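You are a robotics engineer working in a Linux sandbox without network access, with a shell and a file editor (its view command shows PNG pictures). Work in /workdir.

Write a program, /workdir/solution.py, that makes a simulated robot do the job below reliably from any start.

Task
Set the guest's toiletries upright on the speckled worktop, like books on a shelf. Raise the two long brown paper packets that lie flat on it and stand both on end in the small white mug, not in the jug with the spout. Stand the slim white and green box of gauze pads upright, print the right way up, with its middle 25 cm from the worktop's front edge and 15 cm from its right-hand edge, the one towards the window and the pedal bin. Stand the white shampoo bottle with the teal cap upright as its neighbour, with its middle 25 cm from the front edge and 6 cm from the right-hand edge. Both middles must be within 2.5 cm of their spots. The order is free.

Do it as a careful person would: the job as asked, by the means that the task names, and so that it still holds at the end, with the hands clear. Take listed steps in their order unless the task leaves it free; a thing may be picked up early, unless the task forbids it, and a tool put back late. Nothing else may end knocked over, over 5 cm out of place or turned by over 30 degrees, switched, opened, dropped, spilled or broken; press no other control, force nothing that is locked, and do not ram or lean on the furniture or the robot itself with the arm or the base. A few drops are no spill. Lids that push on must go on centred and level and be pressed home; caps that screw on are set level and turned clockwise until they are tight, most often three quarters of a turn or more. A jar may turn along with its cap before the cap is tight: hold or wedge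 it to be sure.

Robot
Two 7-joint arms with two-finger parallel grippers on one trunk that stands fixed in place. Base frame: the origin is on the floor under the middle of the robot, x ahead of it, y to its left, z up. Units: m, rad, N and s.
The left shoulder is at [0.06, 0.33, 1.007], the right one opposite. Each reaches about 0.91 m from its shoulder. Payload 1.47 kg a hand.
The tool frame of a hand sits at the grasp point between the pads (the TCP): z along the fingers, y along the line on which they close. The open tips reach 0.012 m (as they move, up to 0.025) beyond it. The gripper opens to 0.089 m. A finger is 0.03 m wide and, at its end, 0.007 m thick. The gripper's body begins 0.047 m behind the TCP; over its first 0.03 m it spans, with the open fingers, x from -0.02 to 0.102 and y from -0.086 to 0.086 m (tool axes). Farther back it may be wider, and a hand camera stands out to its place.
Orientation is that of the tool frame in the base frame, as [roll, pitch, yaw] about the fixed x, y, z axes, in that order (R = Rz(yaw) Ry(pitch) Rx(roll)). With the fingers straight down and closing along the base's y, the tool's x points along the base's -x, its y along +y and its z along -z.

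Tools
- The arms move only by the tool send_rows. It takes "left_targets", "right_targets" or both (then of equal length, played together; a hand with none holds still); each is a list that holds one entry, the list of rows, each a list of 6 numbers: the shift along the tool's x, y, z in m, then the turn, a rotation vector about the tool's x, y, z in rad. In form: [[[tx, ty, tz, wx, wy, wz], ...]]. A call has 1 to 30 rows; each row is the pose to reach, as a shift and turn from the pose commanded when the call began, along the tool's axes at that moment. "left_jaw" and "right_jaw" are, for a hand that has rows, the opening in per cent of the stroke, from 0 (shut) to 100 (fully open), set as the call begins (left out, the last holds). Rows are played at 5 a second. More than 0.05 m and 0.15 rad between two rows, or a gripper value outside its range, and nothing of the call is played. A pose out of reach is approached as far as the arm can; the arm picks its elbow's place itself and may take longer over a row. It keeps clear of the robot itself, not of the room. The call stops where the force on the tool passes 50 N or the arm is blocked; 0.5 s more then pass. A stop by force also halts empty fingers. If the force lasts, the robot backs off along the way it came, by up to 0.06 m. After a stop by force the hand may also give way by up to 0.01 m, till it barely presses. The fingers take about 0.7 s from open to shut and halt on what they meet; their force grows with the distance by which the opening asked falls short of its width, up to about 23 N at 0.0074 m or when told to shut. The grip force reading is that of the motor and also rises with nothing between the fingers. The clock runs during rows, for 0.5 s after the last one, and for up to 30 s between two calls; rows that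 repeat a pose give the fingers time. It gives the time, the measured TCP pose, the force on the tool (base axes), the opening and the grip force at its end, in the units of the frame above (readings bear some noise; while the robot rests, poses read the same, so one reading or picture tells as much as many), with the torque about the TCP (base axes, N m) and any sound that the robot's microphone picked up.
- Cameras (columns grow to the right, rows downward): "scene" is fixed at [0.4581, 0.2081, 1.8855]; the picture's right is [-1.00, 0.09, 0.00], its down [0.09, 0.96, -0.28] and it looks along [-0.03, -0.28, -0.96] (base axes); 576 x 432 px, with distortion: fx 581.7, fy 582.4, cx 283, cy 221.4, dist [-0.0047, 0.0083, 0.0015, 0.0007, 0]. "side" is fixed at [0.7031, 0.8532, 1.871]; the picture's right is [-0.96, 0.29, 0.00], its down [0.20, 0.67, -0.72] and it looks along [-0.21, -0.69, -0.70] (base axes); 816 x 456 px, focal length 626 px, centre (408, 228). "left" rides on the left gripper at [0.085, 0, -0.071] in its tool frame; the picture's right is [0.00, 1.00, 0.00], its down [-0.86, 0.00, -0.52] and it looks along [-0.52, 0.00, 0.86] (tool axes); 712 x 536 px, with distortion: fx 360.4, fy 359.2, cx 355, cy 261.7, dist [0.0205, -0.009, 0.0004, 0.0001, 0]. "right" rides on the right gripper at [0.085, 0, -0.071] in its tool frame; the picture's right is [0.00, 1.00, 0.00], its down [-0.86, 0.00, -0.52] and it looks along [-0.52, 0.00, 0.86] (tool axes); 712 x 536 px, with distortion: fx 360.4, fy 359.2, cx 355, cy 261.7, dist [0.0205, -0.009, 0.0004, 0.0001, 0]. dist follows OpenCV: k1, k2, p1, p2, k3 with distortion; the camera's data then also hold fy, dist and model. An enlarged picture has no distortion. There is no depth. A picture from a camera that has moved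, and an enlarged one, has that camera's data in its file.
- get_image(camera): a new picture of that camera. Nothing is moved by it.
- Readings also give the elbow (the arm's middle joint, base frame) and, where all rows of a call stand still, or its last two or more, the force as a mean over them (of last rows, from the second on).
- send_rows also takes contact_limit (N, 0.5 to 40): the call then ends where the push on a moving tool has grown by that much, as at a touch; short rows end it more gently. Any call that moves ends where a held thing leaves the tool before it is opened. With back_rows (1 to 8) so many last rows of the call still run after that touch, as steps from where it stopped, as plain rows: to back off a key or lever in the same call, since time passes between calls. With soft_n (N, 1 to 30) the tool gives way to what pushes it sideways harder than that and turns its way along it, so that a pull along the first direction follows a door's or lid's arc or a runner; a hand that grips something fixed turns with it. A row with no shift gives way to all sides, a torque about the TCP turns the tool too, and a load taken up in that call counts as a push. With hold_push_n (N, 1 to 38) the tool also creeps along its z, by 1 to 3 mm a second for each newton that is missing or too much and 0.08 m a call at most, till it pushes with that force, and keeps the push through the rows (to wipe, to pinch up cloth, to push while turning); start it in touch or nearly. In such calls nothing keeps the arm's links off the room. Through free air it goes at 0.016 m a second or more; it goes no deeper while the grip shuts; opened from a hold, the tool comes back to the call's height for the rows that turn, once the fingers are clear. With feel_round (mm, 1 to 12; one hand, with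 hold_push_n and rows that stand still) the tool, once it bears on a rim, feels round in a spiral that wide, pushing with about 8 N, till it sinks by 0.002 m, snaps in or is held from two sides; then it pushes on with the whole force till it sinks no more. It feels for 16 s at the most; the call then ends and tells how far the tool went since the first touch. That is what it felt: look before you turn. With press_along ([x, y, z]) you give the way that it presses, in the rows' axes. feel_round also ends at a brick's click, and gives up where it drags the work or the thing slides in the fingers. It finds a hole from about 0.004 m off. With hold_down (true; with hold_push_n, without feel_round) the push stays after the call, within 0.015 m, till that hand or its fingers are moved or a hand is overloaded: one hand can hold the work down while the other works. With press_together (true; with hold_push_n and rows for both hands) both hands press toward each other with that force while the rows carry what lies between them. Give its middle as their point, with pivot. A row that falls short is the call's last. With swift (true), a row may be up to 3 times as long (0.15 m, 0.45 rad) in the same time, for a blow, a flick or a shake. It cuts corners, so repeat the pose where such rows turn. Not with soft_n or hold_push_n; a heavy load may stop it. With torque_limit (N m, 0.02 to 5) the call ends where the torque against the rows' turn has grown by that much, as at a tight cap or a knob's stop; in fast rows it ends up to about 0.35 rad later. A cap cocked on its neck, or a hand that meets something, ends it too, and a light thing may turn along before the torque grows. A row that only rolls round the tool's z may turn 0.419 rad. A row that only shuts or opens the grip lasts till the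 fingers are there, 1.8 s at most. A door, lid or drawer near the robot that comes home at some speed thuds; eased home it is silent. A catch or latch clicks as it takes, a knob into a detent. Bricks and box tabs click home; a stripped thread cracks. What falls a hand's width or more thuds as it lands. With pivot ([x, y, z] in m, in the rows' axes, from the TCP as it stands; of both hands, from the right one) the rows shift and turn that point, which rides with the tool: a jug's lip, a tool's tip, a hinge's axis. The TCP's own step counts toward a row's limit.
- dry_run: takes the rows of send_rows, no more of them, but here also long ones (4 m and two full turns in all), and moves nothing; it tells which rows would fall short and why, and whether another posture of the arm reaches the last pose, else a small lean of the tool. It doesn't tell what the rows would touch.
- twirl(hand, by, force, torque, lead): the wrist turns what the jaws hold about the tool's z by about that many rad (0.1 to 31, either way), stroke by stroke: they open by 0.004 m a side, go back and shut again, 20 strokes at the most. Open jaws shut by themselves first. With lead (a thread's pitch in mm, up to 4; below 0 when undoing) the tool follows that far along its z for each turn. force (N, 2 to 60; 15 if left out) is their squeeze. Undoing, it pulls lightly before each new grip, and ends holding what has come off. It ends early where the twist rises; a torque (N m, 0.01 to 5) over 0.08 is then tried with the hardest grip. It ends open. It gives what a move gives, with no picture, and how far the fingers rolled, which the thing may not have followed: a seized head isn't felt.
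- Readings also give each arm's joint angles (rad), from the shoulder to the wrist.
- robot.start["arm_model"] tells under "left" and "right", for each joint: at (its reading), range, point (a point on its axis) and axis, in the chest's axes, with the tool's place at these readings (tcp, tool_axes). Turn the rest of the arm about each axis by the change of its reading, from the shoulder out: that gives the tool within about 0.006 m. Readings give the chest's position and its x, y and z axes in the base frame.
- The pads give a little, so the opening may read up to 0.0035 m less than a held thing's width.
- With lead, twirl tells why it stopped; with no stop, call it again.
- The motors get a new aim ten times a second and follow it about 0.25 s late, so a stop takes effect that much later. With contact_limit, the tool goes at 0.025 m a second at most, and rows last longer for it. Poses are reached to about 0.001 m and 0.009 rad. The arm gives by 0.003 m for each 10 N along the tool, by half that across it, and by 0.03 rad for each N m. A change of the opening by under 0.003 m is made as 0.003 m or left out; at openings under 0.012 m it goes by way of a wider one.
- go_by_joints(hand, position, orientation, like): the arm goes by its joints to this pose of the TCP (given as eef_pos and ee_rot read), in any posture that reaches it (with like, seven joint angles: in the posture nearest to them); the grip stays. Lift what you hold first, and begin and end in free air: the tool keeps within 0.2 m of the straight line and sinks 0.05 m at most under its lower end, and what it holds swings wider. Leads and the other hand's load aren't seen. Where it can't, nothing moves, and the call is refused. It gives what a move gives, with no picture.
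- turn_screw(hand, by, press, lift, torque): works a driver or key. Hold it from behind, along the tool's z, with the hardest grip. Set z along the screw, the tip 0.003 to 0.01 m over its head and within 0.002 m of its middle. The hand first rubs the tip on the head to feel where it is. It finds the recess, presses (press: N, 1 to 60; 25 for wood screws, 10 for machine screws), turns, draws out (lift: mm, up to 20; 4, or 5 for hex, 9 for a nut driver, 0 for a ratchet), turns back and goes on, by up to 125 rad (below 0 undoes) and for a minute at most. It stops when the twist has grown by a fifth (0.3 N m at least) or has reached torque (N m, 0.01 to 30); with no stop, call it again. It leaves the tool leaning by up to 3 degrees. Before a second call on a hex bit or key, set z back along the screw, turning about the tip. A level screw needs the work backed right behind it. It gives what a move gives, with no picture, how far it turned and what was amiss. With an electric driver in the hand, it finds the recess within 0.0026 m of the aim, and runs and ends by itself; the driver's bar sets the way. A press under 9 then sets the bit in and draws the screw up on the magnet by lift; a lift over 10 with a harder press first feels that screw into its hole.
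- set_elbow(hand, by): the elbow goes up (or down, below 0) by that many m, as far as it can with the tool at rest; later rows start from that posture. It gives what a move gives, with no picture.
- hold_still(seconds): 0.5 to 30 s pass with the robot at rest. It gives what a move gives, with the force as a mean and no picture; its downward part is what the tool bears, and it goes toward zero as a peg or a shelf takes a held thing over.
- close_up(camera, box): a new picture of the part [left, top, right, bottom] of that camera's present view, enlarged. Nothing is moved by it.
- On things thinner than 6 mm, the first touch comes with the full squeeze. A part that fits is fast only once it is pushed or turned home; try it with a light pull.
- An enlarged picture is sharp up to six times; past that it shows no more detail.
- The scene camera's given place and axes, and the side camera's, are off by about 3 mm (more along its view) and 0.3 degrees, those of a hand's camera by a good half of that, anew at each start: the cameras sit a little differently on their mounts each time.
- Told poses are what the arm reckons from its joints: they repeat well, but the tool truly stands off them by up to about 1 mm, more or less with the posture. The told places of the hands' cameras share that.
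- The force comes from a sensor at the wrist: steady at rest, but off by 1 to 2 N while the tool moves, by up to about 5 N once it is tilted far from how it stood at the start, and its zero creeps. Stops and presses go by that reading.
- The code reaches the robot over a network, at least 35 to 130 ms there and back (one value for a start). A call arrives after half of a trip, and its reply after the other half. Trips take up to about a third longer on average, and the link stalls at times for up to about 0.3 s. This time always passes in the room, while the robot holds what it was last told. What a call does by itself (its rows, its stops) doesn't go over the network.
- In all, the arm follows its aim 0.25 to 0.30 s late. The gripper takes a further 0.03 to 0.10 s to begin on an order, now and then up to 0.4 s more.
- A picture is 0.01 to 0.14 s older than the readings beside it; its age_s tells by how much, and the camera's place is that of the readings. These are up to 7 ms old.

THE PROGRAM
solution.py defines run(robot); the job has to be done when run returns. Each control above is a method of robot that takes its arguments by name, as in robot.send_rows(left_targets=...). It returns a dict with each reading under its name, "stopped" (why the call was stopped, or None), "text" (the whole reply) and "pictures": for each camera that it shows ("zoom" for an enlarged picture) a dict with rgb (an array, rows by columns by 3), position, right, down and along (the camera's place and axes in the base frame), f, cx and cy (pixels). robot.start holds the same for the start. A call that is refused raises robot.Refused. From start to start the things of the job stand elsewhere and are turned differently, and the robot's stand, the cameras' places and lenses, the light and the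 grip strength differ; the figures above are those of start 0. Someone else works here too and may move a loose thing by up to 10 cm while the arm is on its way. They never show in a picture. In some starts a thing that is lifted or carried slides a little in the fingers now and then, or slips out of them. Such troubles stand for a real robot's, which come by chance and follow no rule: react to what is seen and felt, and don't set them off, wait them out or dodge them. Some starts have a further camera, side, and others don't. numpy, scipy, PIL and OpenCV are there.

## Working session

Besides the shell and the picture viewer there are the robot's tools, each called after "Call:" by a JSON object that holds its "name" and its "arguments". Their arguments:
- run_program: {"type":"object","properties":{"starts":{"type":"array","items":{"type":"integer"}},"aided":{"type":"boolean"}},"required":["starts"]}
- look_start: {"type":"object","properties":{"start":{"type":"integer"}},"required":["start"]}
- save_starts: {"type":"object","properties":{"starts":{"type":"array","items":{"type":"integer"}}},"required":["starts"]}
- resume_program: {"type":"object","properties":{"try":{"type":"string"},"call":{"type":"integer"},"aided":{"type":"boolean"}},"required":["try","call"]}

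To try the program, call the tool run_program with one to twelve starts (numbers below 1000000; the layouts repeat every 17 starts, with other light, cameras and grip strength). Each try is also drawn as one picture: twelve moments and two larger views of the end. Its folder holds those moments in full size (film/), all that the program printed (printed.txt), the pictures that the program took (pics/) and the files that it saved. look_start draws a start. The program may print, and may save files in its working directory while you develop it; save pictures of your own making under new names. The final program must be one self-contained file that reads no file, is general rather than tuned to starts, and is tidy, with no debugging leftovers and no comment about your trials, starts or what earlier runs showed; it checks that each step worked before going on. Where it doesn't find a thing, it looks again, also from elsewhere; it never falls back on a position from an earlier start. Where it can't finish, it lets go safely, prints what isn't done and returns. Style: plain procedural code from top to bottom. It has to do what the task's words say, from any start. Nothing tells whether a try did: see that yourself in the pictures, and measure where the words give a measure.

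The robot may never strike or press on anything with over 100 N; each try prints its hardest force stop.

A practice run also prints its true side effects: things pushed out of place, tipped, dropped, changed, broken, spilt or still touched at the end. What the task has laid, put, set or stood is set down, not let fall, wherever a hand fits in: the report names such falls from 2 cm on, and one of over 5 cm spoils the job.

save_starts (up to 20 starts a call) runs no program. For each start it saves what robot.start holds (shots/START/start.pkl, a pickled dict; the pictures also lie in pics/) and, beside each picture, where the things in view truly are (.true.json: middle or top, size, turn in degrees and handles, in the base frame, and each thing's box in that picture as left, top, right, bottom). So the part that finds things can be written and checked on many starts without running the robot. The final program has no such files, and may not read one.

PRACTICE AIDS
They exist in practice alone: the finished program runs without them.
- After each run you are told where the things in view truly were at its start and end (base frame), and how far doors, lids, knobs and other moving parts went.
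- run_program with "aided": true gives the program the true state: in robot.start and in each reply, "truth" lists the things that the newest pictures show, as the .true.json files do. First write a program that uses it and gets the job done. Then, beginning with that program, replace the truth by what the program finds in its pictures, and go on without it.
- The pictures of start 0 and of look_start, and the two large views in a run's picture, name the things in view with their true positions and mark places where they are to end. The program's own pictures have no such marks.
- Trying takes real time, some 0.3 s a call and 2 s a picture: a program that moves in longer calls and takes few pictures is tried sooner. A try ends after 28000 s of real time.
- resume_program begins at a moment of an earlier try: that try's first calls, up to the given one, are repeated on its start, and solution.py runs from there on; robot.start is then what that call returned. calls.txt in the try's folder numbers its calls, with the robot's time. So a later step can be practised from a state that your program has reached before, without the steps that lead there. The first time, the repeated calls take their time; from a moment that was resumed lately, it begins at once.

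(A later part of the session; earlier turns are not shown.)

```bash
cd /workdir; wc -l src/*.py; cat src/p1_base.py
```

```text
  312 src/p1_base.py
  426 src/p2_vision.py
  350 src/p3_plan.py
  229 src/p4_act.py
 1317 total
"""Stand two packets in the mug, and the gauze box and the shampoo bottle on their spots.

The program looks the worktop over with the hand cameras, plans one move with a model of the arms
and the room, carries it out with further looks on the way, and repeats until all is in place.

Poses are 4 x 4 matrices in the base frame. A thing's frame sits at its middle, with x across its
wide side (or towards its handle), y across its thin side and z along its height. The worktop's
frame sits on its front right corner, with x towards the wall and y to the left.
"""
import itertools

import cv2
import numpy as np
from scipy.spatial.distance import cdist
from scipy.spatial.transform import Rotation

X, Y, Z = np.eye(3)
HANDS = ("left", "right")
PACKETS = ("packet 1", "packet 2")
TO_DO = ("box", "bottle") + PACKETS
THINGS = TO_DO + ("mug", "jug")
STROKE = 0.0888
CAMERA_PLACE = np.array([0.085, 0, -0.071])

WORKTOP_HEIGHT, WORKTOP_WIDTH, WORKTOP_DEPTH = 0.77, 0.46, 0.546
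SPOTS = {"box": (0.25, 0.15), "bottle": (0.25, 0.06)}
SIZE = {"packet": (0.039, 0.011, 0.1925), "box": (0.072, 0.026, 0.105), "bottle": (0.076, 0.044, 0.205),
        "mug": (0.078, 0.078, 0.095), "jug": (0.12, 0.12, 0.145)}
MUG_BORE, MUG_FLOOR = 0.035, 0.007

# Solids are given as x from, x to, y from, y to, z from, z to and the radius of the upright edges.
SOLIDS = {
    "packet": [(-0.0195, 0.0195, -0.006, 0.006, -0.097, 0.097, 0)],
    "box": [(-0.036, 0.036, -0.014, 0.014, -0.053, 0.053, 0)],
    "bottle": [(-0.038, 0.038, -0.022, 0.022, -0.103, 0.045, 0.018), (-0.032, 0.032, -0.021, 0.021, 0.04, 0.06, 0.02),
               (-0.022, 0.022, -0.025, 0.025, 0.06, 0.103, 0.02)],
    "mug": [(-0.039, 0.039, -0.039, 0.039, -0.048, 0.048, 0.039), (0.03, 0.078, -0.008, 0.008, -0.03, 0.04, 0)],
    "jug": [(-0.066, 0.06, -0.06, 0.06, -0.073, 0.073, 0.06), (0.05, 0.098, -0.008, 0.008, -0.05, 0.06, 0)],
}
FURNITURE = [(0, 0.55, 0, 1.0, -0.8, 0, 0)]
KEEP_OUT = [
    (0.42, 0.6, 0, 0.5, 0, 0.3, 0),           # back strip of the worktop, where other bottles are kept
    (0.26, 0.6, 0.46, 1.0, 0, 0.25, 0.06),    # kettle corner of the next unit
    (0.34, 0.41, 0.425, 0.5, 0, 0.25, 0.02),  # kettle handle
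    (0.16, 0.3, 0.47, 0.7, 0, 0.04, 0),       # sponge
    (0.34, 0.6, 0.04, 0.9, 0.565, 1.2, 0),    # shelf
    (0.54, 1.0, -1, 2, -1, 2, 0),             # back wall
    (-2, 1, -1, -0.39, -1, 2, 0),             # window wall
    (-0.33, 0.38, -1, -0.35, 0.29, 0.35, 0),  # window sill
    (-1.5, -0.54, -1, -0.04, -1, 2, 0),       # tall cupboard
]
STAND = [(-0.17, 0.17, -0.45, 0.45, 0.6, 0.75, 0), (-0.15, -0.07, -0.04, 0.04, 0.7, 2.0, 0.04),
         (-0.2, 0.02, -0.1, 0.1, 1.5, 2.0, 0.05)]

# Spheres round the right arm when it points straight up: link, centre from the shoulder, radius.
ARM_SPHERES = [
    (0, 0, 0, -0.2, 0.05), (0, 0, 0, -0.1, 0.05), (0, 0, 0, 0, 0.06),
    (1, 0, 0.075, 0, 0.06), (1, 0, 0.075, 0.06, 0.055), (1, 0, 0.03, 0.12, 0.06), (1, 0, 0, 0.18, 0.055),
    (2, 0.02, 0.01, 0.25, 0.06), (2, 0.052, 0.04, 0.293, 0.06), (2, 0.052, -0.02, 0.293, 0.06),
    (3, 0.052, -0.085, 0.293, 0.06), (3, 0.015, -0.08, 0.33, 0.056), (3, -0.025, -0.07, 0.37, 0.056),
    (3, -0.025, -0.03, 0.42, 0.056), (3, -0.025, 0, 0.46, 0.05), (4, -0.025, 0, 0.515, 0.048),
    (4, -0.025, -0.045, 0.555, 0.04), (4, -0.025, -0.07, 0.595, 0.038), (4, -0.025, -0.062, 0.635, 0.044),
    (5, -0.025, -0.015, 0.635, 0.046), (5, -0.025, 0.03, 0.635, 0.048), (5, -0.062, 0.01, 0.655, 0.05),
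    (5, -0.101, 0, 0.625, 0.044), (5, -0.101, 0, 0.67, 0.044), (5, -0.101, 0, 0.715, 0.046),
]


# ---------------------------------------------------------------- geometry

def kind_of(name):
    return name.split()[0]


def without(things, name):
    return {other: T for other, T in things.items() if other != name}


def unit(v):
    return v / np.maximum(np.linalg.norm(v, axis=-1, keepdims=True), 1e-9)


def heading(angle):
    return np.stack([np.cos(angle), np.sin(angle), np.zeros_like(angle, float)], -1)


def turn(vector):
    return Rotation.from_rotvec(vector).as_matrix()


def axes(z, x):
    """Rotation with the given z axis, and its x axis as near to x as can be."""
    z = unit(np.asarray(z, float))
    x = unit(x - z * np.sum(x * z, -1, keepdims=True))
    return np.stack([x, np.cross(z, x), np.broadcast_to(z, x.shape)], -1)


def pose(place, rotation=np.eye(3)):
    place, rotation = np.asarray(place, float), np.asarray(rotation)
    T = np.zeros(np.broadcast_shapes(place.shape[:-1], rotation.shape[:-2]) + (4, 4))
    T[..., :3, :3], T[..., :3, 3], T[..., 3, 3] = rotation, place, 1
    return T


def shifted(T, by):
    return pose(T[:3, 3] + by, T[:3, :3])


def at_height(T, z):
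    return shifted(T, (z - T[2, 3]) * Z)


def apply(T, points):
    """Points (n x 3) under one pose or many."""
    return np.asarray(points) @ np.swapaxes(T[..., :3, :3], -1, -2) + T[..., None, :3, 3]


def local(T, points):
    return (points - T[:3, 3]) @ T[:3, :3]


def apart(A, B):
    """Distance and angle between two poses."""
    return np.linalg.norm(A[:3, 3] - B[:3, 3]), Rotation.from_matrix(A[:3, :3].T @ B[:3, :3]).magnitude()


def grid(*ranges):
    return np.stack(np.meshgrid(*ranges, indexing="ij"), -1).reshape(-1, len(ranges)).astype(float)


def line(A, B, step=0.025, long_way=False):
    """Poses in even steps from just after A up to B."""
    spin = Rotation.from_matrix(A[:3, :3].T @ B[:3, :3]).as_rotvec()
    if long_way:
        spin = spin - 2 * np.pi * unit(spin)
    shift = B[:3, 3] - A[:3, 3]
    count = int(max(np.linalg.norm(shift) / step, np.linalg.norm(spin) / 0.1)) + 1
    share = np.arange(1, count + 1)[:, None] / count
    return pose(A[:3, 3] + share * shift, A[:3, :3] @ turn(share * spin))


def through(corners, step=0.025):
    return np.concatenate([line(A, B, step) for A, B in zip(corners, corners[1:])])


def gaps(points, radii, solids):
    """Distance from each sphere to the nearest of the solids, a list of (frame, solid)."""
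    frames, sizes = np.array([frame for frame, _ in solids]), np.array([solid for _, solid in solids])
    low, high, rounding = sizes[:, None, 0:6:2], sizes[:, None, 1:6:2], sizes[:, None, 6]
    inside = (points.reshape(-1, 3) - frames[:, None, :3, 3]) @ frames[:, :3, :3]
    out = np.abs(inside - (low + high) / 2) - (high - low) / 2
    a, b, c = out[..., 0] + rounding, out[..., 1] + rounding, out[..., 2]
    side = np.sqrt(np.maximum(a, 0) ** 2 + np.maximum(b, 0) ** 2) + np.minimum(np.maximum(a, b), 0) - rounding
    whole = np.sqrt(np.maximum(side, 0) ** 2 + np.maximum(c, 0) ** 2) + np.minimum(np.maximum(side, c), 0)
    return whole.min(0).reshape(points.shape[:-1]) - radii


def gap_along(poses, spheres, solids):
    """Least distance to the solids of spheres (n x 4) that ride on the poses."""
    return gaps(apply(poses, spheres[:, :3]), spheres[:, 3], solids).min()


def half_height(name, T):
    """How far a thing reaches below its middle."""
    return np.abs(T[2, :3]) @ SIZE[kind_of(name)] / 2


def mug_floor(mug):
    return mug[:3, 3] + (MUG_FLOOR - SIZE["mug"][2] / 2) * Z


def thing_spheres(name):
    """Spheres that fill a thing."""
    wide, thin, tall = SIZE[kind_of(name)]
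    radius = thin / 2
    across, along = wide / 2 - radius, tall / 2 - min(radius, 0.02)
    centres = grid(np.linspace(-across, across, 3), [0], np.linspace(-along, along, int(tall / 0.018)))
    return np.c_[centres, np.full(len(centres), radius)]


# ---------------------------------------------------------------- model of the robot

def tip_reach(opening):
    """How far the finger tips stand beyond the TCP; they swing forward as they shut."""
    return np.sqrt(0.055 ** 2 - (opening / 2 - 0.009) ** 2) - 0.03


def finger_spheres(opening):
    tip = tip_reach(opening)
    return np.array([(x, side * (opening / 2 + out), tip - back, out) for side in (-1, 1) for x in (-0.01, 0, 0.01)
                     for back, out in ((0.004, 0.005), (0.014, 0.006), (0.025, 0.0075), (0.036, 0.008))])


def palm_spheres(opening):
    """The gripper without its fingers: links, body, camera and the box on its back."""
    tip, half = tip_reach(opening), opening / 2
    spheres = [(x, side * (half + out), tip - back, 0.011) for side in (-1, 1) for x in (-0.006, 0.006)
               for out, back in ((0.014, 0.045), (0.023, 0.062), (0.032, 0.08))]
    spheres += [(x, y, -0.062, 0.019) for x in (-0.005, 0.016) for y in (-0.037, -0.012, 0.012, 0.037)]
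    spheres += [(x, y, z, radius) for x, z, radius in ((0.003, -0.085, 0.033), (0, -0.12, 0.039))
                for y in (-0.024, 0, 0.024)]
    spheres += [(-0.043, y, z, 0.018) for y in (-0.009, 0.009) for z in (-0.09, -0.11)]
    spheres += [(0.092, 0, -0.083, 0.021), (0.068, 0, -0.1, 0.012), (0.048, 0, -0.113, 0.012), (0, 0, -0.168, 0.054)]
    return np.array(spheres)


def hand_spheres(opening):
    return np.vstack([finger_spheres(opening), palm_spheres(opening)])


def make_arm(start, hand):
    model = start["arm_model"][hand]
    chest = pose(start["chest position"], np.array(start["chest axes"]).T)
    points, along = apply(chest, model["point"]), unit(np.array(model["axis"]) @ chest[:3, :3].T)
    twist = np.zeros((7, 4, 4))
    twist[:, :3, :3] = np.cross(np.eye(3), along[:, None])
    twist[:, :3, 3] = np.cross(points, along)
    limits = np.array(model["range"]) + (0.15, -0.15)
    limits[3], limits[5] = (0.5, 2.7), (-0.9, 2.5)
    arm = {"at": np.array(model["at"]), "twist": twist, "twist2": twist @ twist, "points": points, "along": along,
           "limits": limits, "tool": chest @ pose(model["tcp"], axes(model["tool_axes"][2], model["tool_axes"][0]))}
    table = np.array(ARM_SPHERES) * (1, 1, -1 if hand == "left" else 1, 1, 1)
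    arm["link"], arm["radii"] = table[:, 0].astype(int), table[:, 4]
    upright = np.linalg.inv(links(arm, np.zeros(7)))[arm["link"]]
    arm["centres"] = np.einsum("nij,nj->ni", upright, np.c_[table[:, 1:4] + points[0], np.ones(len(table))])
    return arm


def links(arm, joints):
    """How each link has moved from where the arm's model shows it."""
    angle = (joints - arm["at"])[..., None, None]
    moves = np.eye(4) + np.sin(angle) * arm["twist"] + (1 - np.cos(angle)) * arm["twist2"]
    for i in range(1, 7):
        moves[..., i, :, :] = moves[..., i - 1, :, :] @ moves[..., i, :, :]
    return moves


def tool_at(arm, joints):
    return links(arm, joints)[..., 6, :, :] @ arm["tool"]


def arm_centres(arm, joints):
    return np.einsum("...nij,nj->...ni", links(arm, joints)[..., arm["link"], :3, :], arm["centres"])


def step_towards(arm, joints, goal):
    """The least joint motion towards a tool pose, as the arm itself would choose it, and the miss before it."""
    moves = links(arm, joints)
    tool = moves[6] @ arm["tool"]
    along = np.einsum("nij,nj->ni", moves[:, :3, :3], arm["along"])
    points = np.einsum("nij,nj->ni", moves[:, :3, :3], arm["points"]) + moves[:, :3, 3]
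    jacobian = np.vstack([np.cross(along, tool[:3, 3] - points).T, along.T])
    miss = np.r_[goal[:3, 3] - tool[:3, 3], cv2.Rodrigues(goal[:3, :3] @ tool[:3, :3].T)[0].ravel()]
    step = jacobian.T @ np.linalg.solve(jacobian @ jacobian.T + 1e-5 * np.eye(6), miss)
    return step, np.linalg.norm(miss)


def follow(arm, joints, path):
    """The joint angles along a path, or None if the arm cannot follow it smoothly."""
    trail = []
    for goal in path:
        before = joints
        for _ in range(2):
            step, miss = step_towards(arm, joints, goal)
            joints = joints + step
        if miss > 0.03 or np.abs(joints - before).max() > 0.3 or not within_limits(arm, joints, before):
            return None
        trail.append(joints)
    return np.array(trail)


def within_limits(arm, joints, before=None):
    """Whether the joints are within their limits, or at least on their way back from before."""
    low, high = arm["limits"].T
    if before is not None:
        low, high = np.minimum(low, before - 0.01), np.maximum(high, before + 0.01)
    return bool(np.all((joints >= low) & (joints <= high)))


def postures(arm, goal):
    """Joint angles that reach a tool pose, with the elbow upright and swung to either side."""
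    wrist = goal[:3, 3] - 0.25 * goal[:3, 2] - arm["points"][0]
    facing = np.arctan2(wrist[1], wrist[0]) * np.sign(arm["along"][0, 2])
    found = []
    for swing in (0, -0.7, 0.7, -1.3, 1.3):
        joints = np.array([facing - swing, 0.1, swing, 1.8, 0, 1.0, 0])
        roll = tool_at(arm, joints)[:3, :3].T @ goal[:3, 0]
        joints[6] = np.arctan2(roll[1], roll[0]) * np.sign(arm["along"][6] @ arm["tool"][:3, 2])
        for _ in range(25):
            step, miss = step_towards(arm, joints, goal)
            joints = joints + step * min(1, 0.4 / (np.abs(step).max() + 1e-9))
            if miss < 1e-4:
                break
        joints[6] = (joints[6] + np.pi) % (2 * np.pi) - np.pi
        if miss < 1e-3 and within_limits(arm, joints) and all(np.abs(joints - q).max() > 0.25 for q in found):
            found.append(joints)
    return found


def robot_spheres(S, hand):
    """Spheres round an arm and its hand as they stand now."""
    arm, palm = S["arm"][hand], hand_spheres(S["now"][hand + "_opening"])
    return np.vstack([np.c_[arm_centres(arm, joints_of(S, hand)), arm["radii"]],
                      np.c_[apply(tool_of(S, hand), palm[:, :3]), palm[:, 3]]])


def joints_of(S, hand):
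    return np.array(S["now"][hand + "_joint angles"])


def tool_of(S, hand):
    return pose(S["now"][hand + "_eef_pos"], Rotation.from_euler("xyz", S["now"][hand + "_ee_rot"]).as_matrix())
```

```bash
cd /workdir; cat src/p4_act.py
```

```text
# ---------------------------------------------------------------- moving

def send(S, hand, path, **options):
    """Take the TCP through the poses of a path. Returns why it stopped short, or None."""
    path = through([tool_of(S, hand), *path], 0.04)
    for first in range(0, len(path), 28):
        steps = np.linalg.inv(tool_of(S, hand)) @ path[first:first + 28]
        rows = np.c_[steps[:, :3, 3], Rotation.from_matrix(steps[:, :3, :3]).as_rotvec()]
        S["now"] = S["robot"].send_rows(**{hand + "_targets": [rows.tolist()]}, **options)
        if S["now"]["stopped"]:
            return S["now"]["stopped"]
    return None


def set_jaws(S, hand, opening):
    S["now"] = S["robot"].send_rows(**{hand + "_targets": [[[0.0] * 6] * 4],
                                       hand + "_jaw": float(min(100 * opening / STROKE, 100))})


def go(S, hand, corners):
    """Take an arm through a list of postures, in legs short enough to keep to the planned way."""
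    for corner in corners:
        begin = joints_of(S, hand)
        legs = int(np.abs((corner - begin) * (1, 1, 1, 1, 0.7, 1, 0.3)).max() / 0.9) + 1
        for joints in np.linspace(begin, corner, legs + 1)[1:]:
            tool = tool_at(S["arm"][hand], joints)
            try:
                S["now"] = S["robot"].go_by_joints(
                    hand=hand, position=tool[:3, 3].tolist(), like=joints.tolist(),
                    orientation=Rotation.from_matrix(tool[:3, :3]).as_euler("xyz").tolist())
            except S["robot"].Refused:
                return False
            if S["now"]["stopped"]:
                return False
    return True


def go_to_viewpoint(S, hand, index):
    for joints in viewpoint_postures(S, hand, index):
        way = route(S, hand, joints)
        if way and go(S, hand, way):
            return True
    return False


def withdraw(S, hand, backwards):
    """Take the empty hand up above all things, by the freer of two ways."""
    ways = [through(way_out(S, tool_of(S, hand), back)[::-1], 0.015) for back in (backwards, not backwards)]
    palm = hand_spheres(S["now"][hand + "_opening"])
    merits = [min(gap_along(way[2:], palm, obstacles(S)), 0) - (arm_trail(S, hand, joints_of(S, hand), way) is None)
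              for way in ways]
    send(S, hand, ways[int(merits[1] > merits[0] + 0.004)])
    set_jaws(S, hand, STROKE)


def lower(S, hand, goal):
    """Go to a pose, slowly at the end, and stop at a touch. Returns whether there was one."""
    tool = tool_of(S, hand)
    last = shifted(goal, unit(tool[:3, 3] - goal[:3, 3]) * min(0.012, apart(tool, goal)[0] / 2))
    return bool(send(S, hand, np.concatenate([line(tool, last, 0.006), line(last, goal, 0.002)]), contact_limit=3))


# ---------------------------------------------------------------- the job

SQUEEZE = {"packet": 0.0053, "box": 0.0047, "bottle": 0.012}  # how far the jaws are set under a thing's width


def watch(S, hand):
    """Look with both cameras while a hand works, and follow what has moved. Returns what is not to be seen.

    The other hand looks for a thing that has vanished from further viewpoints.
    """
    views, observer = [take_view(S, side) for side in HANDS], other_hand(hand)
    gone = follow_things(S, views)
    if gone:
        for index in (2, 3):
            if gone and go_to_viewpoint(S, observer, index):
                views.append(take_view(S, observer))
                gone = follow_things(S, views)
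        go_to_viewpoint(S, observer, 0)
    return gone


def survey(S, first_hand, thorough):
    """Look the worktop over from several sides and end with both hands at their posts."""
    views = []
    for indices in ((1, 0), (3, 2, 0)):
        for hand, index in itertools.product((first_hand, other_hand(first_hand)), indices):
            if go_to_viewpoint(S, hand, index) and (index or len(indices) == 2):
                views.append(take_view(S, hand))
        S["top found"] = S["top found"] or find_worktop(S, views)
        if S["top found"]:
            find_things(S, views)
        if len(S["things"]) == len(THINGS) and not thorough:
            return


def holds(S, hand, name, width):
    return -SQUEEZE[kind_of(name)] + 0.0015 < S["now"][hand + "_opening"] - width < 0.006


def take(S, plan):
    """Bring the hand to a thing in stages, with a look before each, and grip it. True if it is held."""
    name, hand, grasp = plan["name"], plan["hand"], plan["grasp"]
    S["things"][name] = grasp["thing"]
    opening = open_width(name, grasp)
    set_jaws(S, hand, opening)
    for stage in (1, 2, 3):
        gone = watch(S, hand)
        if name in gone or (gone and S["tries"][name] < 3):
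            return False
        corners = way_out(S, S["things"][name] @ grasp["on"], grasp["stands"])
        distance, angle = apart(tool_of(S, hand), corners[stage - 1])
        if distance > (0.04, 0.02, 0.008)[stage - 1] or angle > (0.4, 0.25, 0.25)[stage - 1]:
            return False
        if stage == 3:
            break
        path = through([tool_of(S, hand)] + corners[1:], 0.015)
        if (not hand_fits(S, name, S["things"][name], path, opening, 0.001)
                or arm_trail(S, hand, joints_of(S, hand), path) is None):
            return False
        if send(S, hand, line(tool_of(S, hand), corners[1], 0.015)):
            return False
        if stage == 2 and lower(S, hand, corners[2]) and apart(tool_of(S, hand), corners[2])[0] > 0.003:
            return False
    set_jaws(S, hand, grasp["width"] - SQUEEZE[kind_of(name)])
    return holds(S, hand, name, grasp["width"])


def set_down(S, hand, tool):
    """Lower a held thing till it bears, at most a little below the tool pose given. Returns whether it does."""
    return lower(S, hand, shifted(tool, -0.004 * Z)) or lower(S, hand, shifted(tool, -0.014 * Z))


def look_at_held(S, grasp):
    """Watch the held thing and note how it sits in the fingers now. Returns what is not to be seen."""
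    name, hand = S["held"]
    S["things"][name] = tool_of(S, hand) @ np.linalg.inv(grasp["on"])
    gone = watch(S, hand)
    grasp["on"] = np.linalg.inv(S["things"][name]) @ tool_of(S, hand)
    return gone


def find_place(S, grasp, spare):
    """A place for the held thing and the path to it, or None. With spare, any free place will do."""
    name, hand = S["held"]
    places = spare_places(S, name) if spare else final_places(S, name)
    for margin, dearest in ((0.012, NEAT), (0.006, NEAT), (0.012, np.inf), (0.004, np.inf), (0, np.inf)):
        free = [(cost, place) for cost, place in places if cost < dearest and place_fits(S, name, place, margin)]
        found = free and choose_place(S, hand, name, grasp, S["things"][name], joints_of(S, hand), free, margin, 4)
        if found:
            return found
    return None


def stands_well(S, name, place, slack):
    """Whether a held thing that has touched down stands in its place, so that it may be let go."""
    T = S["things"][name]
    bottom = T[2, 3] - half_height(name, T)
    if into_mug(name, place):
        return in_mug(S, name) and bottom - mug_floor(S["things"]["mug"])[2] < 2 * slack
    return bottom - S["top"][2, 3] < slack and apart(T, place)[1] < 0.2 and place_fits(S, name, place, -0.004)


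def put(S, plan):
    """Carry a held thing to its place, watching it in the fingers and the place itself, and set it down there."""
    name, hand, grasp = plan["name"], plan["hand"], dict(plan["grasp"])
    S["held"] = (name, hand)
    send(S, hand, line(tool_of(S, hand), shifted(tool_of(S, hand), 0.03 * Z), 0.008))
    for attempt in range(12):
        if not holds(S, hand, name, grasp["width"]):
            return
        gone = look_at_held(S, grasp)
        spare = plan["spare"] or attempt > 7 or (name in PACKETS and "mug" in gone)
        found = (not spare and find_place(S, grasp, False)) or find_place(S, grasp, True)
        if not found:
            break
        place, path = found
        distance, angle = apart(tool_of(S, hand), path[-1])
        if send(S, hand, path) or distance > 0.02 or angle > 0.15:
            continue
        touched = set_down(S, hand, place @ grasp["on"])
        if not holds(S, hand, name, grasp["width"]):
            return
        gone = look_at_held(S, grasp)
        lost_mug = into_mug(name, place) and "mug" in gone
        if touched and not lost_mug and stands_well(S, name, place, 0.008 + 0.002 * attempt):
            if into_mug(name, place):
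                send(S, hand, [shifted(tool_of(S, hand), 0.001 * Z)])  # so that it is not let go under load
            return
        send(S, hand, line(tool_of(S, hand), path[-1], 0.01))
    thing = tool_of(S, hand) @ np.linalg.inv(grasp["on"])
    set_down(S, hand, at_height(thing, S["top"][2, 3] + half_height(name, thing)) @ grasp["on"])


def carry_out(S, plan):
    name, hand, grasp = plan["name"], plan["hand"], plan["grasp"]
    if not go(S, hand, plan["route"]):
        return
    taken = take(S, plan)
    if taken:
        put(S, plan)
        S["aside"] += [name] * plan["spare"]
    S["held"] = None
    set_jaws(S, hand, open_width(name, grasp))
    withdraw(S, hand, taken or grasp["stands"])


def run(robot):
    S = {"robot": robot, "now": robot.start, "arm": {hand: make_arm(robot.start, hand) for hand in HANDS},
         "top": pose((0.31, -WORKTOP_WIDTH / 2, WORKTOP_HEIGHT)), "top found": False, "things": {}, "held": None,
         "white": dict.fromkeys(HANDS, (0, 0)), "tries": dict.fromkeys(TO_DO, 0), "aside": []}
    hand, stuck = HANDS[0], 0
    for moves_left in range(16, -1, -1):
        survey(S, hand, stuck > 0)
        if all(is_done(S, name) for name in TO_DO) or not moves_left:
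            break
        plan = next_move(S)
        stuck = 0 if plan else stuck + 1
        if stuck > 2:
            break
        if plan:
            hand = plan["hand"]
            S["tries"][plan["name"]] += 1
            carry_out(S, plan)
    left = [name for name in TO_DO if not is_done(S, name)]
    print("Not done: " + ", ".join(left) if left else "Both packets stand in the mug, box and bottle on their spots.")
```

```bash
cd /workdir; cat src/p2_vision.py
```

```text
# ---------------------------------------------------------------- what the things look like

BROWN, TEAL, GREEN = 2, 3, 4  # layers of a picture's cues, after the two that hold its edges


def ring(wide, thin, rounding, height, count=20):
    """Points round a level rectangle with rounded corners, given by its half sizes."""
    way = heading((np.arange(count) + 0.5) * 2 * np.pi / count)
    return rounding * way + np.sign(way) * (wide - rounding, thin - rounding, 0) + height * Z


def handle(path, half_width):
    """Rings round a strap that follows a path of (x, z) points."""
    path = np.insert(np.array(path), 1, 0, axis=1)
    outward, way = np.cross(unit(np.gradient(path, axis=0)), Y), heading((np.arange(8) + 0.5) * np.pi / 4)
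    return path[:, None] + 0.005 * way[:, :1] * outward[:, None] + half_width * way[:, 1:2] * Y


def edge_points(begin, end, one_side, other_side, sharp):
    """Rows of point, direction, the normals of the two faces that meet there, and whether they meet sharply."""
    count = max(round(np.linalg.norm(end - begin) / 0.012), 1)
    return [np.r_[begin + (end - begin) * (i + 0.5) / count, unit(end - begin), one_side, other_side, sharp]
            for i in range(count)]


def skin_edges(rings, ends=(), sharp=False):
    """Edges of a skin over rings: those along it, and those round the end rings named."""
    rings, rows = np.array(rings), []
    ahead = np.roll(rings, -1, 1)
    normals = unit(np.cross(ahead[1:] - rings[:-1], rings[1:] - ahead[:-1]))
    normals *= np.sign(np.sum(normals * (rings[1:] - rings[1:].mean(1, keepdims=True))))
    for i, j in np.ndindex(normals.shape[:2]):
        rows += edge_points(rings[i, j], rings[i + 1, j], normals[i, j], normals[i, j - 1], sharp)
    for end, j in itertools.product(ends, range(rings.shape[1])):
        rows += edge_points(rings[end, j], ahead[end, j], normals[end, j], Z if end else -Z, True)
    return rows


def marks(layer, weight, points, normal):
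    """Rows of point, normal, cue layer and weight; a weight below 0 says that the colour is not there."""
    return np.c_[points, np.broadcast_to(normal, points.shape), [(layer, weight)] * len(points)]


def make_looks():
    """For each kind, its edges and its colour marks."""
    corners, along = ring(0.019, 0.0965, 0, 0, 4)[:, (0, 2, 1)], np.linspace(-0.088, 0.088, 12)
    packet = [row for i in range(4) for row in edge_points(corners[i - 1], corners[i], Y, -Y, True)]
    around = np.vstack([grid((-0.026, 0.026), [0], along), grid((-0.012, 0, 0.012), [0], (-0.103, 0.103))])
    packet_marks = [marks(BROWN, weight, points, side * Y) for side in (-1, 1)
                    for weight, points in ((1, grid((-0.013, 0, 0.013), [0], along)), (-0.6, around))]

    box = skin_edges([ring(0.0345, 0.012, 0, height, 4) for height in (-0.0515, 0.0515)], (0, -1), True)
    box_marks = [marks(GREEN, 1, grid(np.linspace(-0.025, 0.025, 5), (-0.011, -0.004, 0.004, 0.011), [0.0525]), Z),
                 marks(GREEN, -1, grid((-0.045, 0.045), (-0.008, 0, 0.008), [0.0525]), Z)]
    for side, (weight, across, heights) in itertools.product((-1, 1), (
            (1, (-0.027, -0.009, 0.009, 0.027), (0.052, -0.036, -0.043)),
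            (1, (0,), (0.021, 0.017)), (1, (-0.007, 0.007), (-0.001, -0.006)),
            (-1, (-0.026, 0.026), (0.035, 0.018, 0, -0.018)), (-1, (-0.008, 0.008), (0.034, -0.02)))):
        box_marks.append(marks(GREEN, weight, grid(across, [side * 0.013], heights), side * Y))

    body = [ring(0.021, 0.021, 0.017, height) * (1.8, 1, 1) for height in (-0.1035, 0.034)]
    cap = [ring(0.019, 0.019, 0.019, height) for height in (0.075, 0.102)]
    bottle = skin_edges(body + [ring(0.022, 0.019, 0.019, 0.064)], (0,)) + skin_edges(cap, (0, -1))
    bottle_marks = [marks(TEAL, 1, grid((-0.01, 0, 0.01), (-0.01, 0, 0.01), [0.1025]), Z)]
    for weight, height in ((1, 0.081), (1, 0.095), (-0.5, 0.062)):
        points = ring(0.02, 0.02, 0.02, height, 12)
        bottle_marks.append(marks(TEAL, weight, points, unit(points * (1, 1, 0))))

    mug = skin_edges([ring(0.038, 0.038, 0.038, height, 24) for height in (-0.048, 0.046)], (0, -1))
    mug += skin_edges(handle([(0.042, 0.025), (0.055, 0.028), (0.068, 0.02), (0.072, 0.003), (0.062, -0.02),
                              (0.044, -0.033)], 0.007))
    jug = skin_edges([ring(0.05, 0.05, 0.05, -0.073, 28), ring(0.058, 0.058, 0.058, 0.072, 28)], (0, -1))
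    jug += skin_edges(handle([(0.062, 0.054), (0.084, 0.054), (0.091, 0.043), (0.091, -0.022), (0.082, -0.036),
                              (0.058, -0.039)], 0.006))
    plain = [np.zeros((0, 8))]
    return {kind: (np.array(edges), np.vstack(colours)) for kind, edges, colours in (
        ("packet", packet, packet_marks), ("box", box, box_marks), ("bottle", bottle, bottle_marks),
        ("mug", mug, plain), ("jug", jug, plain))}


LOOKS = make_looks()


# ---------------------------------------------------------------- pictures

def camera_pose(picture):
    return pose(picture["position"], np.array([picture["right"], picture["down"], picture["along"]]).T)


def view_of(picture, camera):
    return {"pose": camera, "f": picture["f"], "centre": np.array([picture["cx"], picture["cy"]]),
            "size": np.array(picture["rgb"].shape[1::-1])}


def project(view, points):
    """Pixels and depths of points."""
    seen = local(view["pose"], points)
    depth = np.maximum(seen[..., 2:], 1e-3)
    return view["centre"] + view["f"] * seen[..., :2] / depth, depth[..., 0]


def in_picture(view, pixels):
    return np.all((pixels > 2) & (pixels < view["size"] - 3), -1)


def sample(image, pixels):
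    column, row = np.rint(pixels).astype(int).T
    return image[row, column]


def ramp(values, low, high):
    return np.clip((values - low) / (high - low), 0, 1)


def add_cues(S, hand, view):
    """Work out a picture's edges, as strength with doubled angle, and how brown, teal and green it is."""
    image = np.log(cv2.GaussianBlur(view["rgb"].astype(np.float32), (0, 0), 0.9) + 6)
    warm, leafy = image[..., 0] - image[..., 2], image[..., 1] - (image[..., 0] + image[..., 2]) / 2
    pixels, _ = project(view, apply(S["top"], grid(np.linspace(0.04, 0.38, 24), np.linspace(0.04, 0.42, 24), [0])))
    pixels = pixels[in_picture(view, pixels)]
    if len(pixels) > 300 and not S["held"]:
        S["white"][hand] = np.median(sample(warm, pixels)), np.median(sample(leafy, pixels))
    warm, leafy = warm - S["white"][hand][0], leafy - S["white"][hand][1]
    layers = np.dstack([image.mean(2), 0.5 * warm])
    across, down = (cv2.Sobel(layers, -1, *order, scale=1 / 8) for order in ((1, 0), (0, 1)))
    strongest = cv2.dilate(np.sum(across ** 2 + down ** 2, 2), np.ones((3, 3))) + 0.012 ** 2
    printed = cv2.morphologyEx(cv2.GaussianBlur(leafy - 0.2 * np.abs(warm), (0, 0), 1.2), cv2.MORPH_TOPHAT,
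                               np.ones((21, 21)))
    view["cues"] = np.dstack([
        np.sum(across ** 2 - down ** 2, 2) / strongest, np.sum(2 * across * down, 2) / strongest,
        ramp(warm, 0.28, 0.52) * ramp(leafy / np.maximum(warm, 0.1), 0.42, 0.3) * ramp(leafy, 0, 0.05),
        ramp(-warm, 0.2, 0.45) * ramp(leafy, 0.02, 0.1),
        np.clip((printed - 0.018) / 0.035, 0, 2)]).astype(np.float32)
    view["blurred"] = {}
    return view


def take_view(S, hand):
    """A picture of a hand's camera, enlarged to the part that shows the worktop and what stands on it."""
    first = S["robot"].start
    mount = np.linalg.inv(tool_of({"now": first}, hand)) @ camera_pose(first["pictures"][hand])
    whole = view_of(first["pictures"][hand], tool_of(S, hand) @ mount)
    region = np.vstack([grid((-0.05, 0.42), (-0.05, 0.6), [0]),
                        grid((0, 0.4), (0.03, 0.42), [0.32 if S["held"] else 0.21])])
    pixels = np.clip(project(whole, apply(S["top"], region))[0], 0, whole["size"])
    half = whole["size"] / 2 * max((np.ptp(pixels, axis=0) / whole["size"]).max(), 0.4)
    middle = np.clip((pixels.min(0) + pixels.max(0)) / 2, half, whole["size"] - half)
    box = [int(side) for side in np.r_[middle - half, middle + half]]
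    picture = S["robot"].close_up(camera=hand, box=box)["pictures"]["zoom"]
    return add_cues(S, hand, {**view_of(picture, camera_pose(picture)), "rgb": picture["rgb"],
                              "robot": np.vstack([robot_spheres(S, side) for side in HANDS])})


def cues_of(view, blur):
    """The cues blurred by about so many pixels, scaled so that a clean edge still gives 1."""
    level = int(np.clip(np.rint(2 * np.log2(blur)), 0, 8))
    if level not in view["blurred"]:
        sigma = 2 ** (level / 2)
        gain = np.float32([np.hypot(1, sigma)] * 2 + [1] * 3)
        view["blurred"][level] = cv2.GaussianBlur(view["cues"], (0, 0), sigma) * gain
    return view["blurred"][level]


def cover(view, things, blank):
    """For each pixel, the depth behind which the robot or a thing hides the view. Things in blank hide it all."""
    pixels, depths = project(view, view["robot"][:, :3])
    circle = view["f"] * ring(1, 1, 1, 0, 12)[:, :2]
    shapes = [(depth - radius, depth - radius, pixel + circle * radius / (depth - radius / 2))
              for pixel, depth, radius in zip(pixels, depths, view["robot"][:, 3]) if depth > 1.5 * radius]
    for name, T in things.items():
        for x0, x1, y0, y1, z0, z1, rounding in SOLIDS[kind_of(name)]:
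            rim = ring((x1 - x0) / 2 + 0.002, (y1 - y0) / 2, rounding, 0, 12) + ((x0 + x1) / 2, (y0 + y1) / 2, 0)
            levels = np.linspace(z0, z1, int((z1 - z0) / 0.025) + 2)
            for low, high in zip(levels, levels[1:]):
                pixels, depths = project(view, apply(T, np.vstack([rim + low * Z, rim + high * Z])))
                if depths.min() > 0.01:
                    depth = 0 if name in blank else depths.min()
                    shapes.append((depth, depth, pixels))
        if name == "mug":
            pixels, depths = project(view, apply(T, ring(MUG_BORE, MUG_BORE, MUG_BORE, SIZE["mug"][2] / 2)))
            if depths.min() > 0.02:
                shapes.append((depths.min() - 0.01, depths.max() + SIZE["mug"][2], pixels))
    depth_map = np.full(view["size"][::-1], 9, np.float32)
    for _, depth, pixels in sorted(shapes, key=lambda shape: -shape[0]):
        cv2.fillConvexPoly(depth_map, cv2.convexHull(np.clip(pixels, -9999, 9999).astype(np.int32)), float(depth))
    return depth_map


# ---------------------------------------------------------------- finding things

# The least score at which a fit is believed, and the score above which no better one is looked for.
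SCORES = {"packet": (0.45, 0.68), "box": (0.3, 0.4), "bottle": (0.33, 0.52), "mug": (0.38, 0.46), "jug": (0.38, 0.44)}
LEAST_SHOWN = 18  # points of a thing's outline that must be in sight to tell anything about it
SEARCH_ORDER = ("bottle", "jug", "mug", "box") + PACKETS
RESTS = {"upright": np.eye(3), "flat": turn(-np.pi / 2 * X), "on edge": turn(np.pi / 2 * Y)}
WAYS_TO_REST = {"packet": ("flat", "in the mug", "leaning"), "box": ("upright", "flat", "on edge", "leaning"),
                "bottle": ("upright", "flat", "leaning"), "mug": ("upright",), "jug": ("upright",)}
SLIDING, LOOSE, GRIPPED = np.array([(1, 1, 0, 0, 0, 25), (1, 1, 1, 15, 15, 20), (1, 0.3, 1, 2, 12, 2)])


def visible(view, seen_from, points, facing):
    """For a model's points under many poses: the pose and point numbers, pixels and rays of those in sight."""
    which, point = np.nonzero(facing)
    rays = (seen_from[:, :3, :3] @ points.T + seen_from[:, :3, 3:])[which, :, point]
    pixels = view["centre"] + view["f"] * rays[:, :2] / np.maximum(rays[:, 2:], 1e-3)
    shown = np.flatnonzero(in_picture(view, pixels) & (rays[:, 2] > 0.02))
    shown = shown[sample(view["cover"], pixels[shown]) > rays[shown, 2]]
    return which[shown], point[shown], pixels[shown], rays[shown]


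def match(views, kind, poses, tolerance, stride=1):
    """How well a thing at each pose agrees with the pictures (about 0 to 1), and how much of it they show."""
    edges, colours = LOOKS[kind][0][::stride], LOOKS[kind][1][::stride]
    sums, middle = np.zeros((4, len(poses))), poses[:, :3, 3].mean(0)
    for view in views:
        seen_from = np.linalg.inv(view["pose"]) @ poses
        eyes = -np.einsum("nij,ni->nj", seen_from[:, :3, :3], seen_from[:, :3, 3])
        cues = cues_of(view, tolerance * view["f"] / max(np.linalg.norm(middle - view["pose"][:3, 3]), 0.15))
        one, other, front = (eyes @ normals.T > np.sum(points * normals, 1) + least for points, normals, least in (
            (edges[:, :3], edges[:, 6:9], 0), (edges[:, :3], edges[:, 9:12], 0),
            (colours[:, :3], colours[:, 3:6], 0.2 * np.linalg.norm(eyes, axis=1, keepdims=True))))
        which, point, pixels, rays = visible(view, seen_from, edges[:, :3],
                                             (one ^ other) | (one & (edges[:, 12] > 0)))
        way = (seen_from[:, :3, :3] @ edges[:, 3:6].T)[which, :, point]
        way = way[:, :2] - rays[:, :2] / rays[:, 2:] * way[:, 2:]
        length, found = np.sum(way ** 2, 1) + 1e-9, sample(cues, pixels)
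        agree = (found[:, 0] * (way[:, 1] ** 2 - way[:, 0] ** 2) - 2 * found[:, 1] * way[:, 0] * way[:, 1]) / length
        weight = np.minimum(np.sqrt(length), 1)
        sums[0] += np.bincount(which, weight * np.tanh(np.maximum(1.3 * agree, -0.3)), len(poses))
        sums[1] += np.bincount(which, weight, len(poses))
        which, point, pixels, _ = visible(view, seen_from, colours[:, :3], front)
        found = sample(cues, pixels)[np.arange(len(point)), colours[point, 6].astype(int)]
        sums[2] += np.bincount(which, colours[point, 7] * np.minimum(found, 1), len(poses))
        sums[3] += np.bincount(which, np.maximum(colours[point, 7], 0), len(poses))
    outline, colour = sums[0] / (sums[1] + 8 / stride), sums[2] / (sums[3] + 4 / stride)
    if not len(colours):
        return outline, sums[1] * stride
    return (outline + colour) / 4 + np.minimum(outline, colour) / 2, np.minimum(sums[1], 3 * sums[3]) * stride


def best_fit(views, kind, poses, freedom, expected=None, frame=None):
    """The best pose that can be reached from a choice of poses, with its score and how much of it shows.

    The best of the choice are improved by random steps that shrink. Freedom scales the shifts along and turns
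    about the frame's axes; without a frame, about the base's axes through the thing's middle. Where the
    pictures leave it open, the fit stays near the expected pose.
    """
    def merit(poses, tolerance, stride=1):
        scores = np.concatenate([match(views, kind, poses[i:i + 3000], tolerance, stride)[0]
                                 for i in range(0, len(poses), 3000)])
        if expected is None:
            return scores
        return scores - 4 * np.linalg.norm(apply(poses - expected, np.outer((-0.5, 0.5), SIZE[kind])), axis=2).mean(1)

    if len(poses) > 1500:
        poses = poses[np.argsort(-merit(poses, 0.006, 3))[:1500]]
    poses = poses[np.argsort(-merit(poses, 0.005))[:48 if expected is None else 8]]
    dice = np.random.default_rng(0)
    for step in (0.005, 0.004, 0.003, 0.003, 0.002, 0.002, 0.0015, 0.001, 0.001):
        shape = (len(poses), max(60 * np.count_nonzero(freedom) // len(poses), 12), 6)
        moves = dice.normal(size=shape) * freedom * step * (dice.random(shape) < 0.7)
        moves[:, 0] = 0
        about = pose(poses[:, None, :3, 3]) if frame is None else frame
        moved = pose(moves[..., :3], turn(moves[..., 3:].reshape(-1, 3)).reshape(*shape[:2], 3, 3))
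        tried = about @ moved @ np.linalg.inv(about) @ poses[:, None]
        scores = merit(tried.reshape(-1, 4, 4), max(0.7 * step, 0.0015)).reshape(shape[:2])
        poses = tried[np.arange(len(poses)), scores.argmax(1)][np.argsort(-scores.max(1))][:(len(poses) + 1) // 2]
    score, shown = match(views, kind, poses[:1], 0.002)
    return {"pose": poses[0], "score": score[0], "shown": shown[0]}


def covered(views, things, name, blank=()):
    """The views, each with what hides a thing in it."""
    return [{**view, "cover": cover(view, without(things, name), blank)} for view in views]


def all_over(S, name, height, rotation, others):
    """A coarse grid of a thing's poses at a height, slid and turned all over the worktop and clear of the others."""
    places = apply(S["top"], grid(np.arange(0, 0.42, 0.01), np.arange(0, 0.66, 0.01), [0])) * (1, 1, 0) + height * Z
    solids = [(T, SOLIDS[kind_of(other)][0]) for other, T in others.items() if other not in PACKETS]
    if solids:
        places = places[gaps(places, 0.4 * SIZE[kind_of(name)][1], solids) > 0]
    same_turned = name in PACKETS or (name in SPOTS and rotation[2, 2] > 0.99)
    turns = np.arange(0, np.pi if same_turned else 2 * np.pi, np.pi / (12 if name in TO_DO else 4))
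    return np.concatenate([pose(places, turn(yaw * Z) @ rotation) for yaw in turns])


def brown_poses(S, views):
    """Poses of a packet along random lines through the places in the air that look brown from all sides."""
    points = apply(S["top"], grid(*(np.arange(0.01, end, 0.008) for end in (0.44, 0.66, 0.23))))
    votes, sights = np.zeros((2, len(points)))
    for view in views:
        _, point, pixels, _ = visible(view, np.linalg.inv(view["pose"])[None], points, np.ones((1, len(points))))
        votes[point] += sample(cues_of(view, 3), pixels)[:, BROWN]
        sights[point] += 1
    points, dice = points[(votes > 0.55 * sights) & (sights > 1)], np.random.default_rng(0)
    if len(points) < 5:
        return np.zeros((0, 4, 4))
    inner, end = points[dice.integers(len(points), size=(2, 9000))]
    along = unit(end - inner + 1e-4)
    return pose(end - (SIZE["packet"][2] / 2 - 0.004) * along, axes(along, dice.normal(size=along.shape)))


def standing_poses(floor, poses):
    """Those of a packet's poses that come from the mug's floor, slid along their length to stand on it."""
    poses = poses[poses[:, 2, 2] > 0.78]
    along = poses[:, :3, 2]
    feet = poses[:, :3, 3] - along * (poses[:, 2, 3:] - floor[2]) / along[:, 2:]
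    poses = pose(feet + along * SIZE["packet"][2] / 2, poses[:, :3, :3])
    return poses[np.linalg.norm(feet - floor, axis=1) < MUG_BORE]


def search(S, views, name, others):
    """The best fit of a thing however it rests, the likelier ways first."""
    kind, views, best = kind_of(name), covered(views, others, name, PACKETS), {"score": 0}
    for way in WAYS_TO_REST[kind]:
        freedom, frame = LOOSE, None
        if way in RESTS:
            height = S["top"][2, 3] + half_height(name, pose(Z, RESTS[way]))
            poses, freedom = all_over(S, name, height, RESTS[way], others), SLIDING
        elif way == "in the mug" and "mug" in others:
            frame = pose(mug_floor(others["mug"]))
            poses, freedom = standing_poses(frame[:3, 3], brown_poses(S, views)), LOOSE * (1, 1, 0, 0.5, 0.5, 1)
        elif name in PACKETS:
            poses = brown_poses(S, views)
        else:
            poses = np.array([best["pose"]] * 48 if "pose" in best else [])
        if len(poses):
            fit = best_fit(views, kind, poses, freedom, frame=frame)
            if fit["shown"] > LEAST_SHOWN and fit["score"] > best["score"] + (0.1 if way == "leaning" else 0):
                best = fit
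        if best["score"] > SCORES[kind][1]:
            break
    return best


def find_things(S, views):
    """Find all things afresh. A packet that was stood in the mug may be hidden there by the other."""
    before, found = S["things"], {}
    stood = [name for name in PACKETS if in_mug(S, name)]
    for name in SEARCH_ORDER:
        fit = search(S, views, name, found)
        if fit["score"] > SCORES[kind_of(name)][0]:
            found[name] = fit["pose"]
    S["things"] = found
    if len(stood) == 2 and in_mug(S, PACKETS[0]) and PACKETS[1] not in found:
        found[PACKETS[1]] = found[PACKETS[0]]
    if all(name in found and name in before for name in PACKETS):
        moved = cdist(*([things[name][:3, 3] for name in PACKETS] for things in (before, found)))
        if 2 * np.trace(moved) > moved.sum():
            found.update(zip(PACKETS, [found[name] for name in PACKETS[::-1]]))


def follow_held(S, views):
    """Measure how the held thing has slid and turned between the fingers."""
    name, hand = S["held"]
    tool, T, shifts = tool_of(S, hand), S["things"][name], np.arange(-0.032, 0.033, 0.008)
    moves = grid(shifts, [0], shifts, np.arange(-0.6, 0.61, 0.1))
    poses = tool @ pose(moves[:, :3], turn(moves[:, 3:] * Y)) @ np.linalg.inv(tool) @ T
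    fit = best_fit(covered(views, S["things"], name), kind_of(name), poses, GRIPPED, T, tool)
    if fit["score"] > SCORES[kind_of(name)][0]:
        S["things"][name] = fit["pose"]


def follow_resting(S, views, name, T):
    """Where a thing is now that rested at a pose and may have been slid away; None if it is not to be seen."""
    kind, (least, sure), shifts = kind_of(name), SCORES[kind_of(name)], np.arange(-0.032, 0.033, 0.008)
    views = covered(views, S["things"], name, PACKETS if name in PACKETS else ())
    if match(views, kind, T[None], 0.002)[1][0] < LEAST_SHOWN:
        return T
    fit = best_fit(views, kind, pose(T[:3, 3] + grid(shifts, shifts, [0]), T[:3, :3]), SLIDING, T)
    if fit["score"] < sure:
        poses = all_over(S, name, T[2, 3], T[:3, :3], without(S["things"], name))
        far = best_fit(views, kind, poses[np.linalg.norm(poses[:, :3, 3] - T[:3, 3], axis=1) < 0.16], SLIDING)
        if far["score"] > fit["score"] + 0.08 and far["shown"] > LEAST_SHOWN:
            fit = far
    if fit["score"] < least:
        return None
    near = [view for view in views if apart(view["pose"], T)[0] < 0.35]
    distance, angle = apart(T, fit["pose"])
    moved = distance > 0.015 or angle > 0.35
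    return fit["pose"] if moved or match(near, kind, T[None], 0.002)[1][0] > LEAST_SHOWN else T


def follow_things(S, views):
    """Bring the known things up to date. Returns the names of those that are no longer to be seen."""
    things, gone = S["things"], []
    inside = {name: np.linalg.inv(things["mug"]) @ things[name] for name in PACKETS if in_mug(S, name)}
    held = S["held"] and S["held"][0]
    if held:
        follow_held(S, views)
    for name in [name for name in things if name not in inside and name != held]:
        T = follow_resting(S, views, name, things[name])
        if T is None:
            gone.append(name)
        else:
            things[name] = T
    things.update({name: things["mug"] @ T for name, T in inside.items() if name != held})
    return gone


def find_worktop(S, views):
    """Fit the front and right-hand edges, where the light top meets the darker room. True if both are clear."""
    offsets, along = np.arange(-0.12, 0.12, 0.001), np.linspace(0.14, 0.34, 21)
    lights = [np.log(cv2.GaussianBlur(view["rgb"].mean(2), (0, 0), 1) + 6) for view in views]
    fits = []
    for yaw in np.radians(np.arange(-10, 10.1, 0.5)):
        frame, corner, clearness = S["top"] @ pose((0, 0, 0), turn(yaw * Z)), np.zeros(3), []
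        for axis, order in enumerate(((0, 1, 2), (1, 0, 2))):
            points = apply(frame, grid(offsets, along, [0])[:, order]).reshape(len(offsets), -1, 3)
            steps = []
            for view, light in zip(views, lights):
                pixels = project(view, points)[0]
                shown = in_picture(view, pixels)
                values = sample(light, (pixels * shown[..., None]).reshape(-1, 2)).reshape(shown.shape)
                steps.append(np.tanh(1.5 * (values[4:] - values[:-4])) * shown[4:] * shown[:-4])
            steps = np.mean(steps, (0, 2))
            corner[axis] = offsets[steps.argmax() + 2]
            clearness.append(steps.max())
        fits.append((sum(clearness), min(clearness), frame @ pose(corner)))
    _, clearness, top = max(fits, key=lambda fit: fit[0])
    if clearness > 0.15:
        S["top"] = top
    return clearness > 0.15
```

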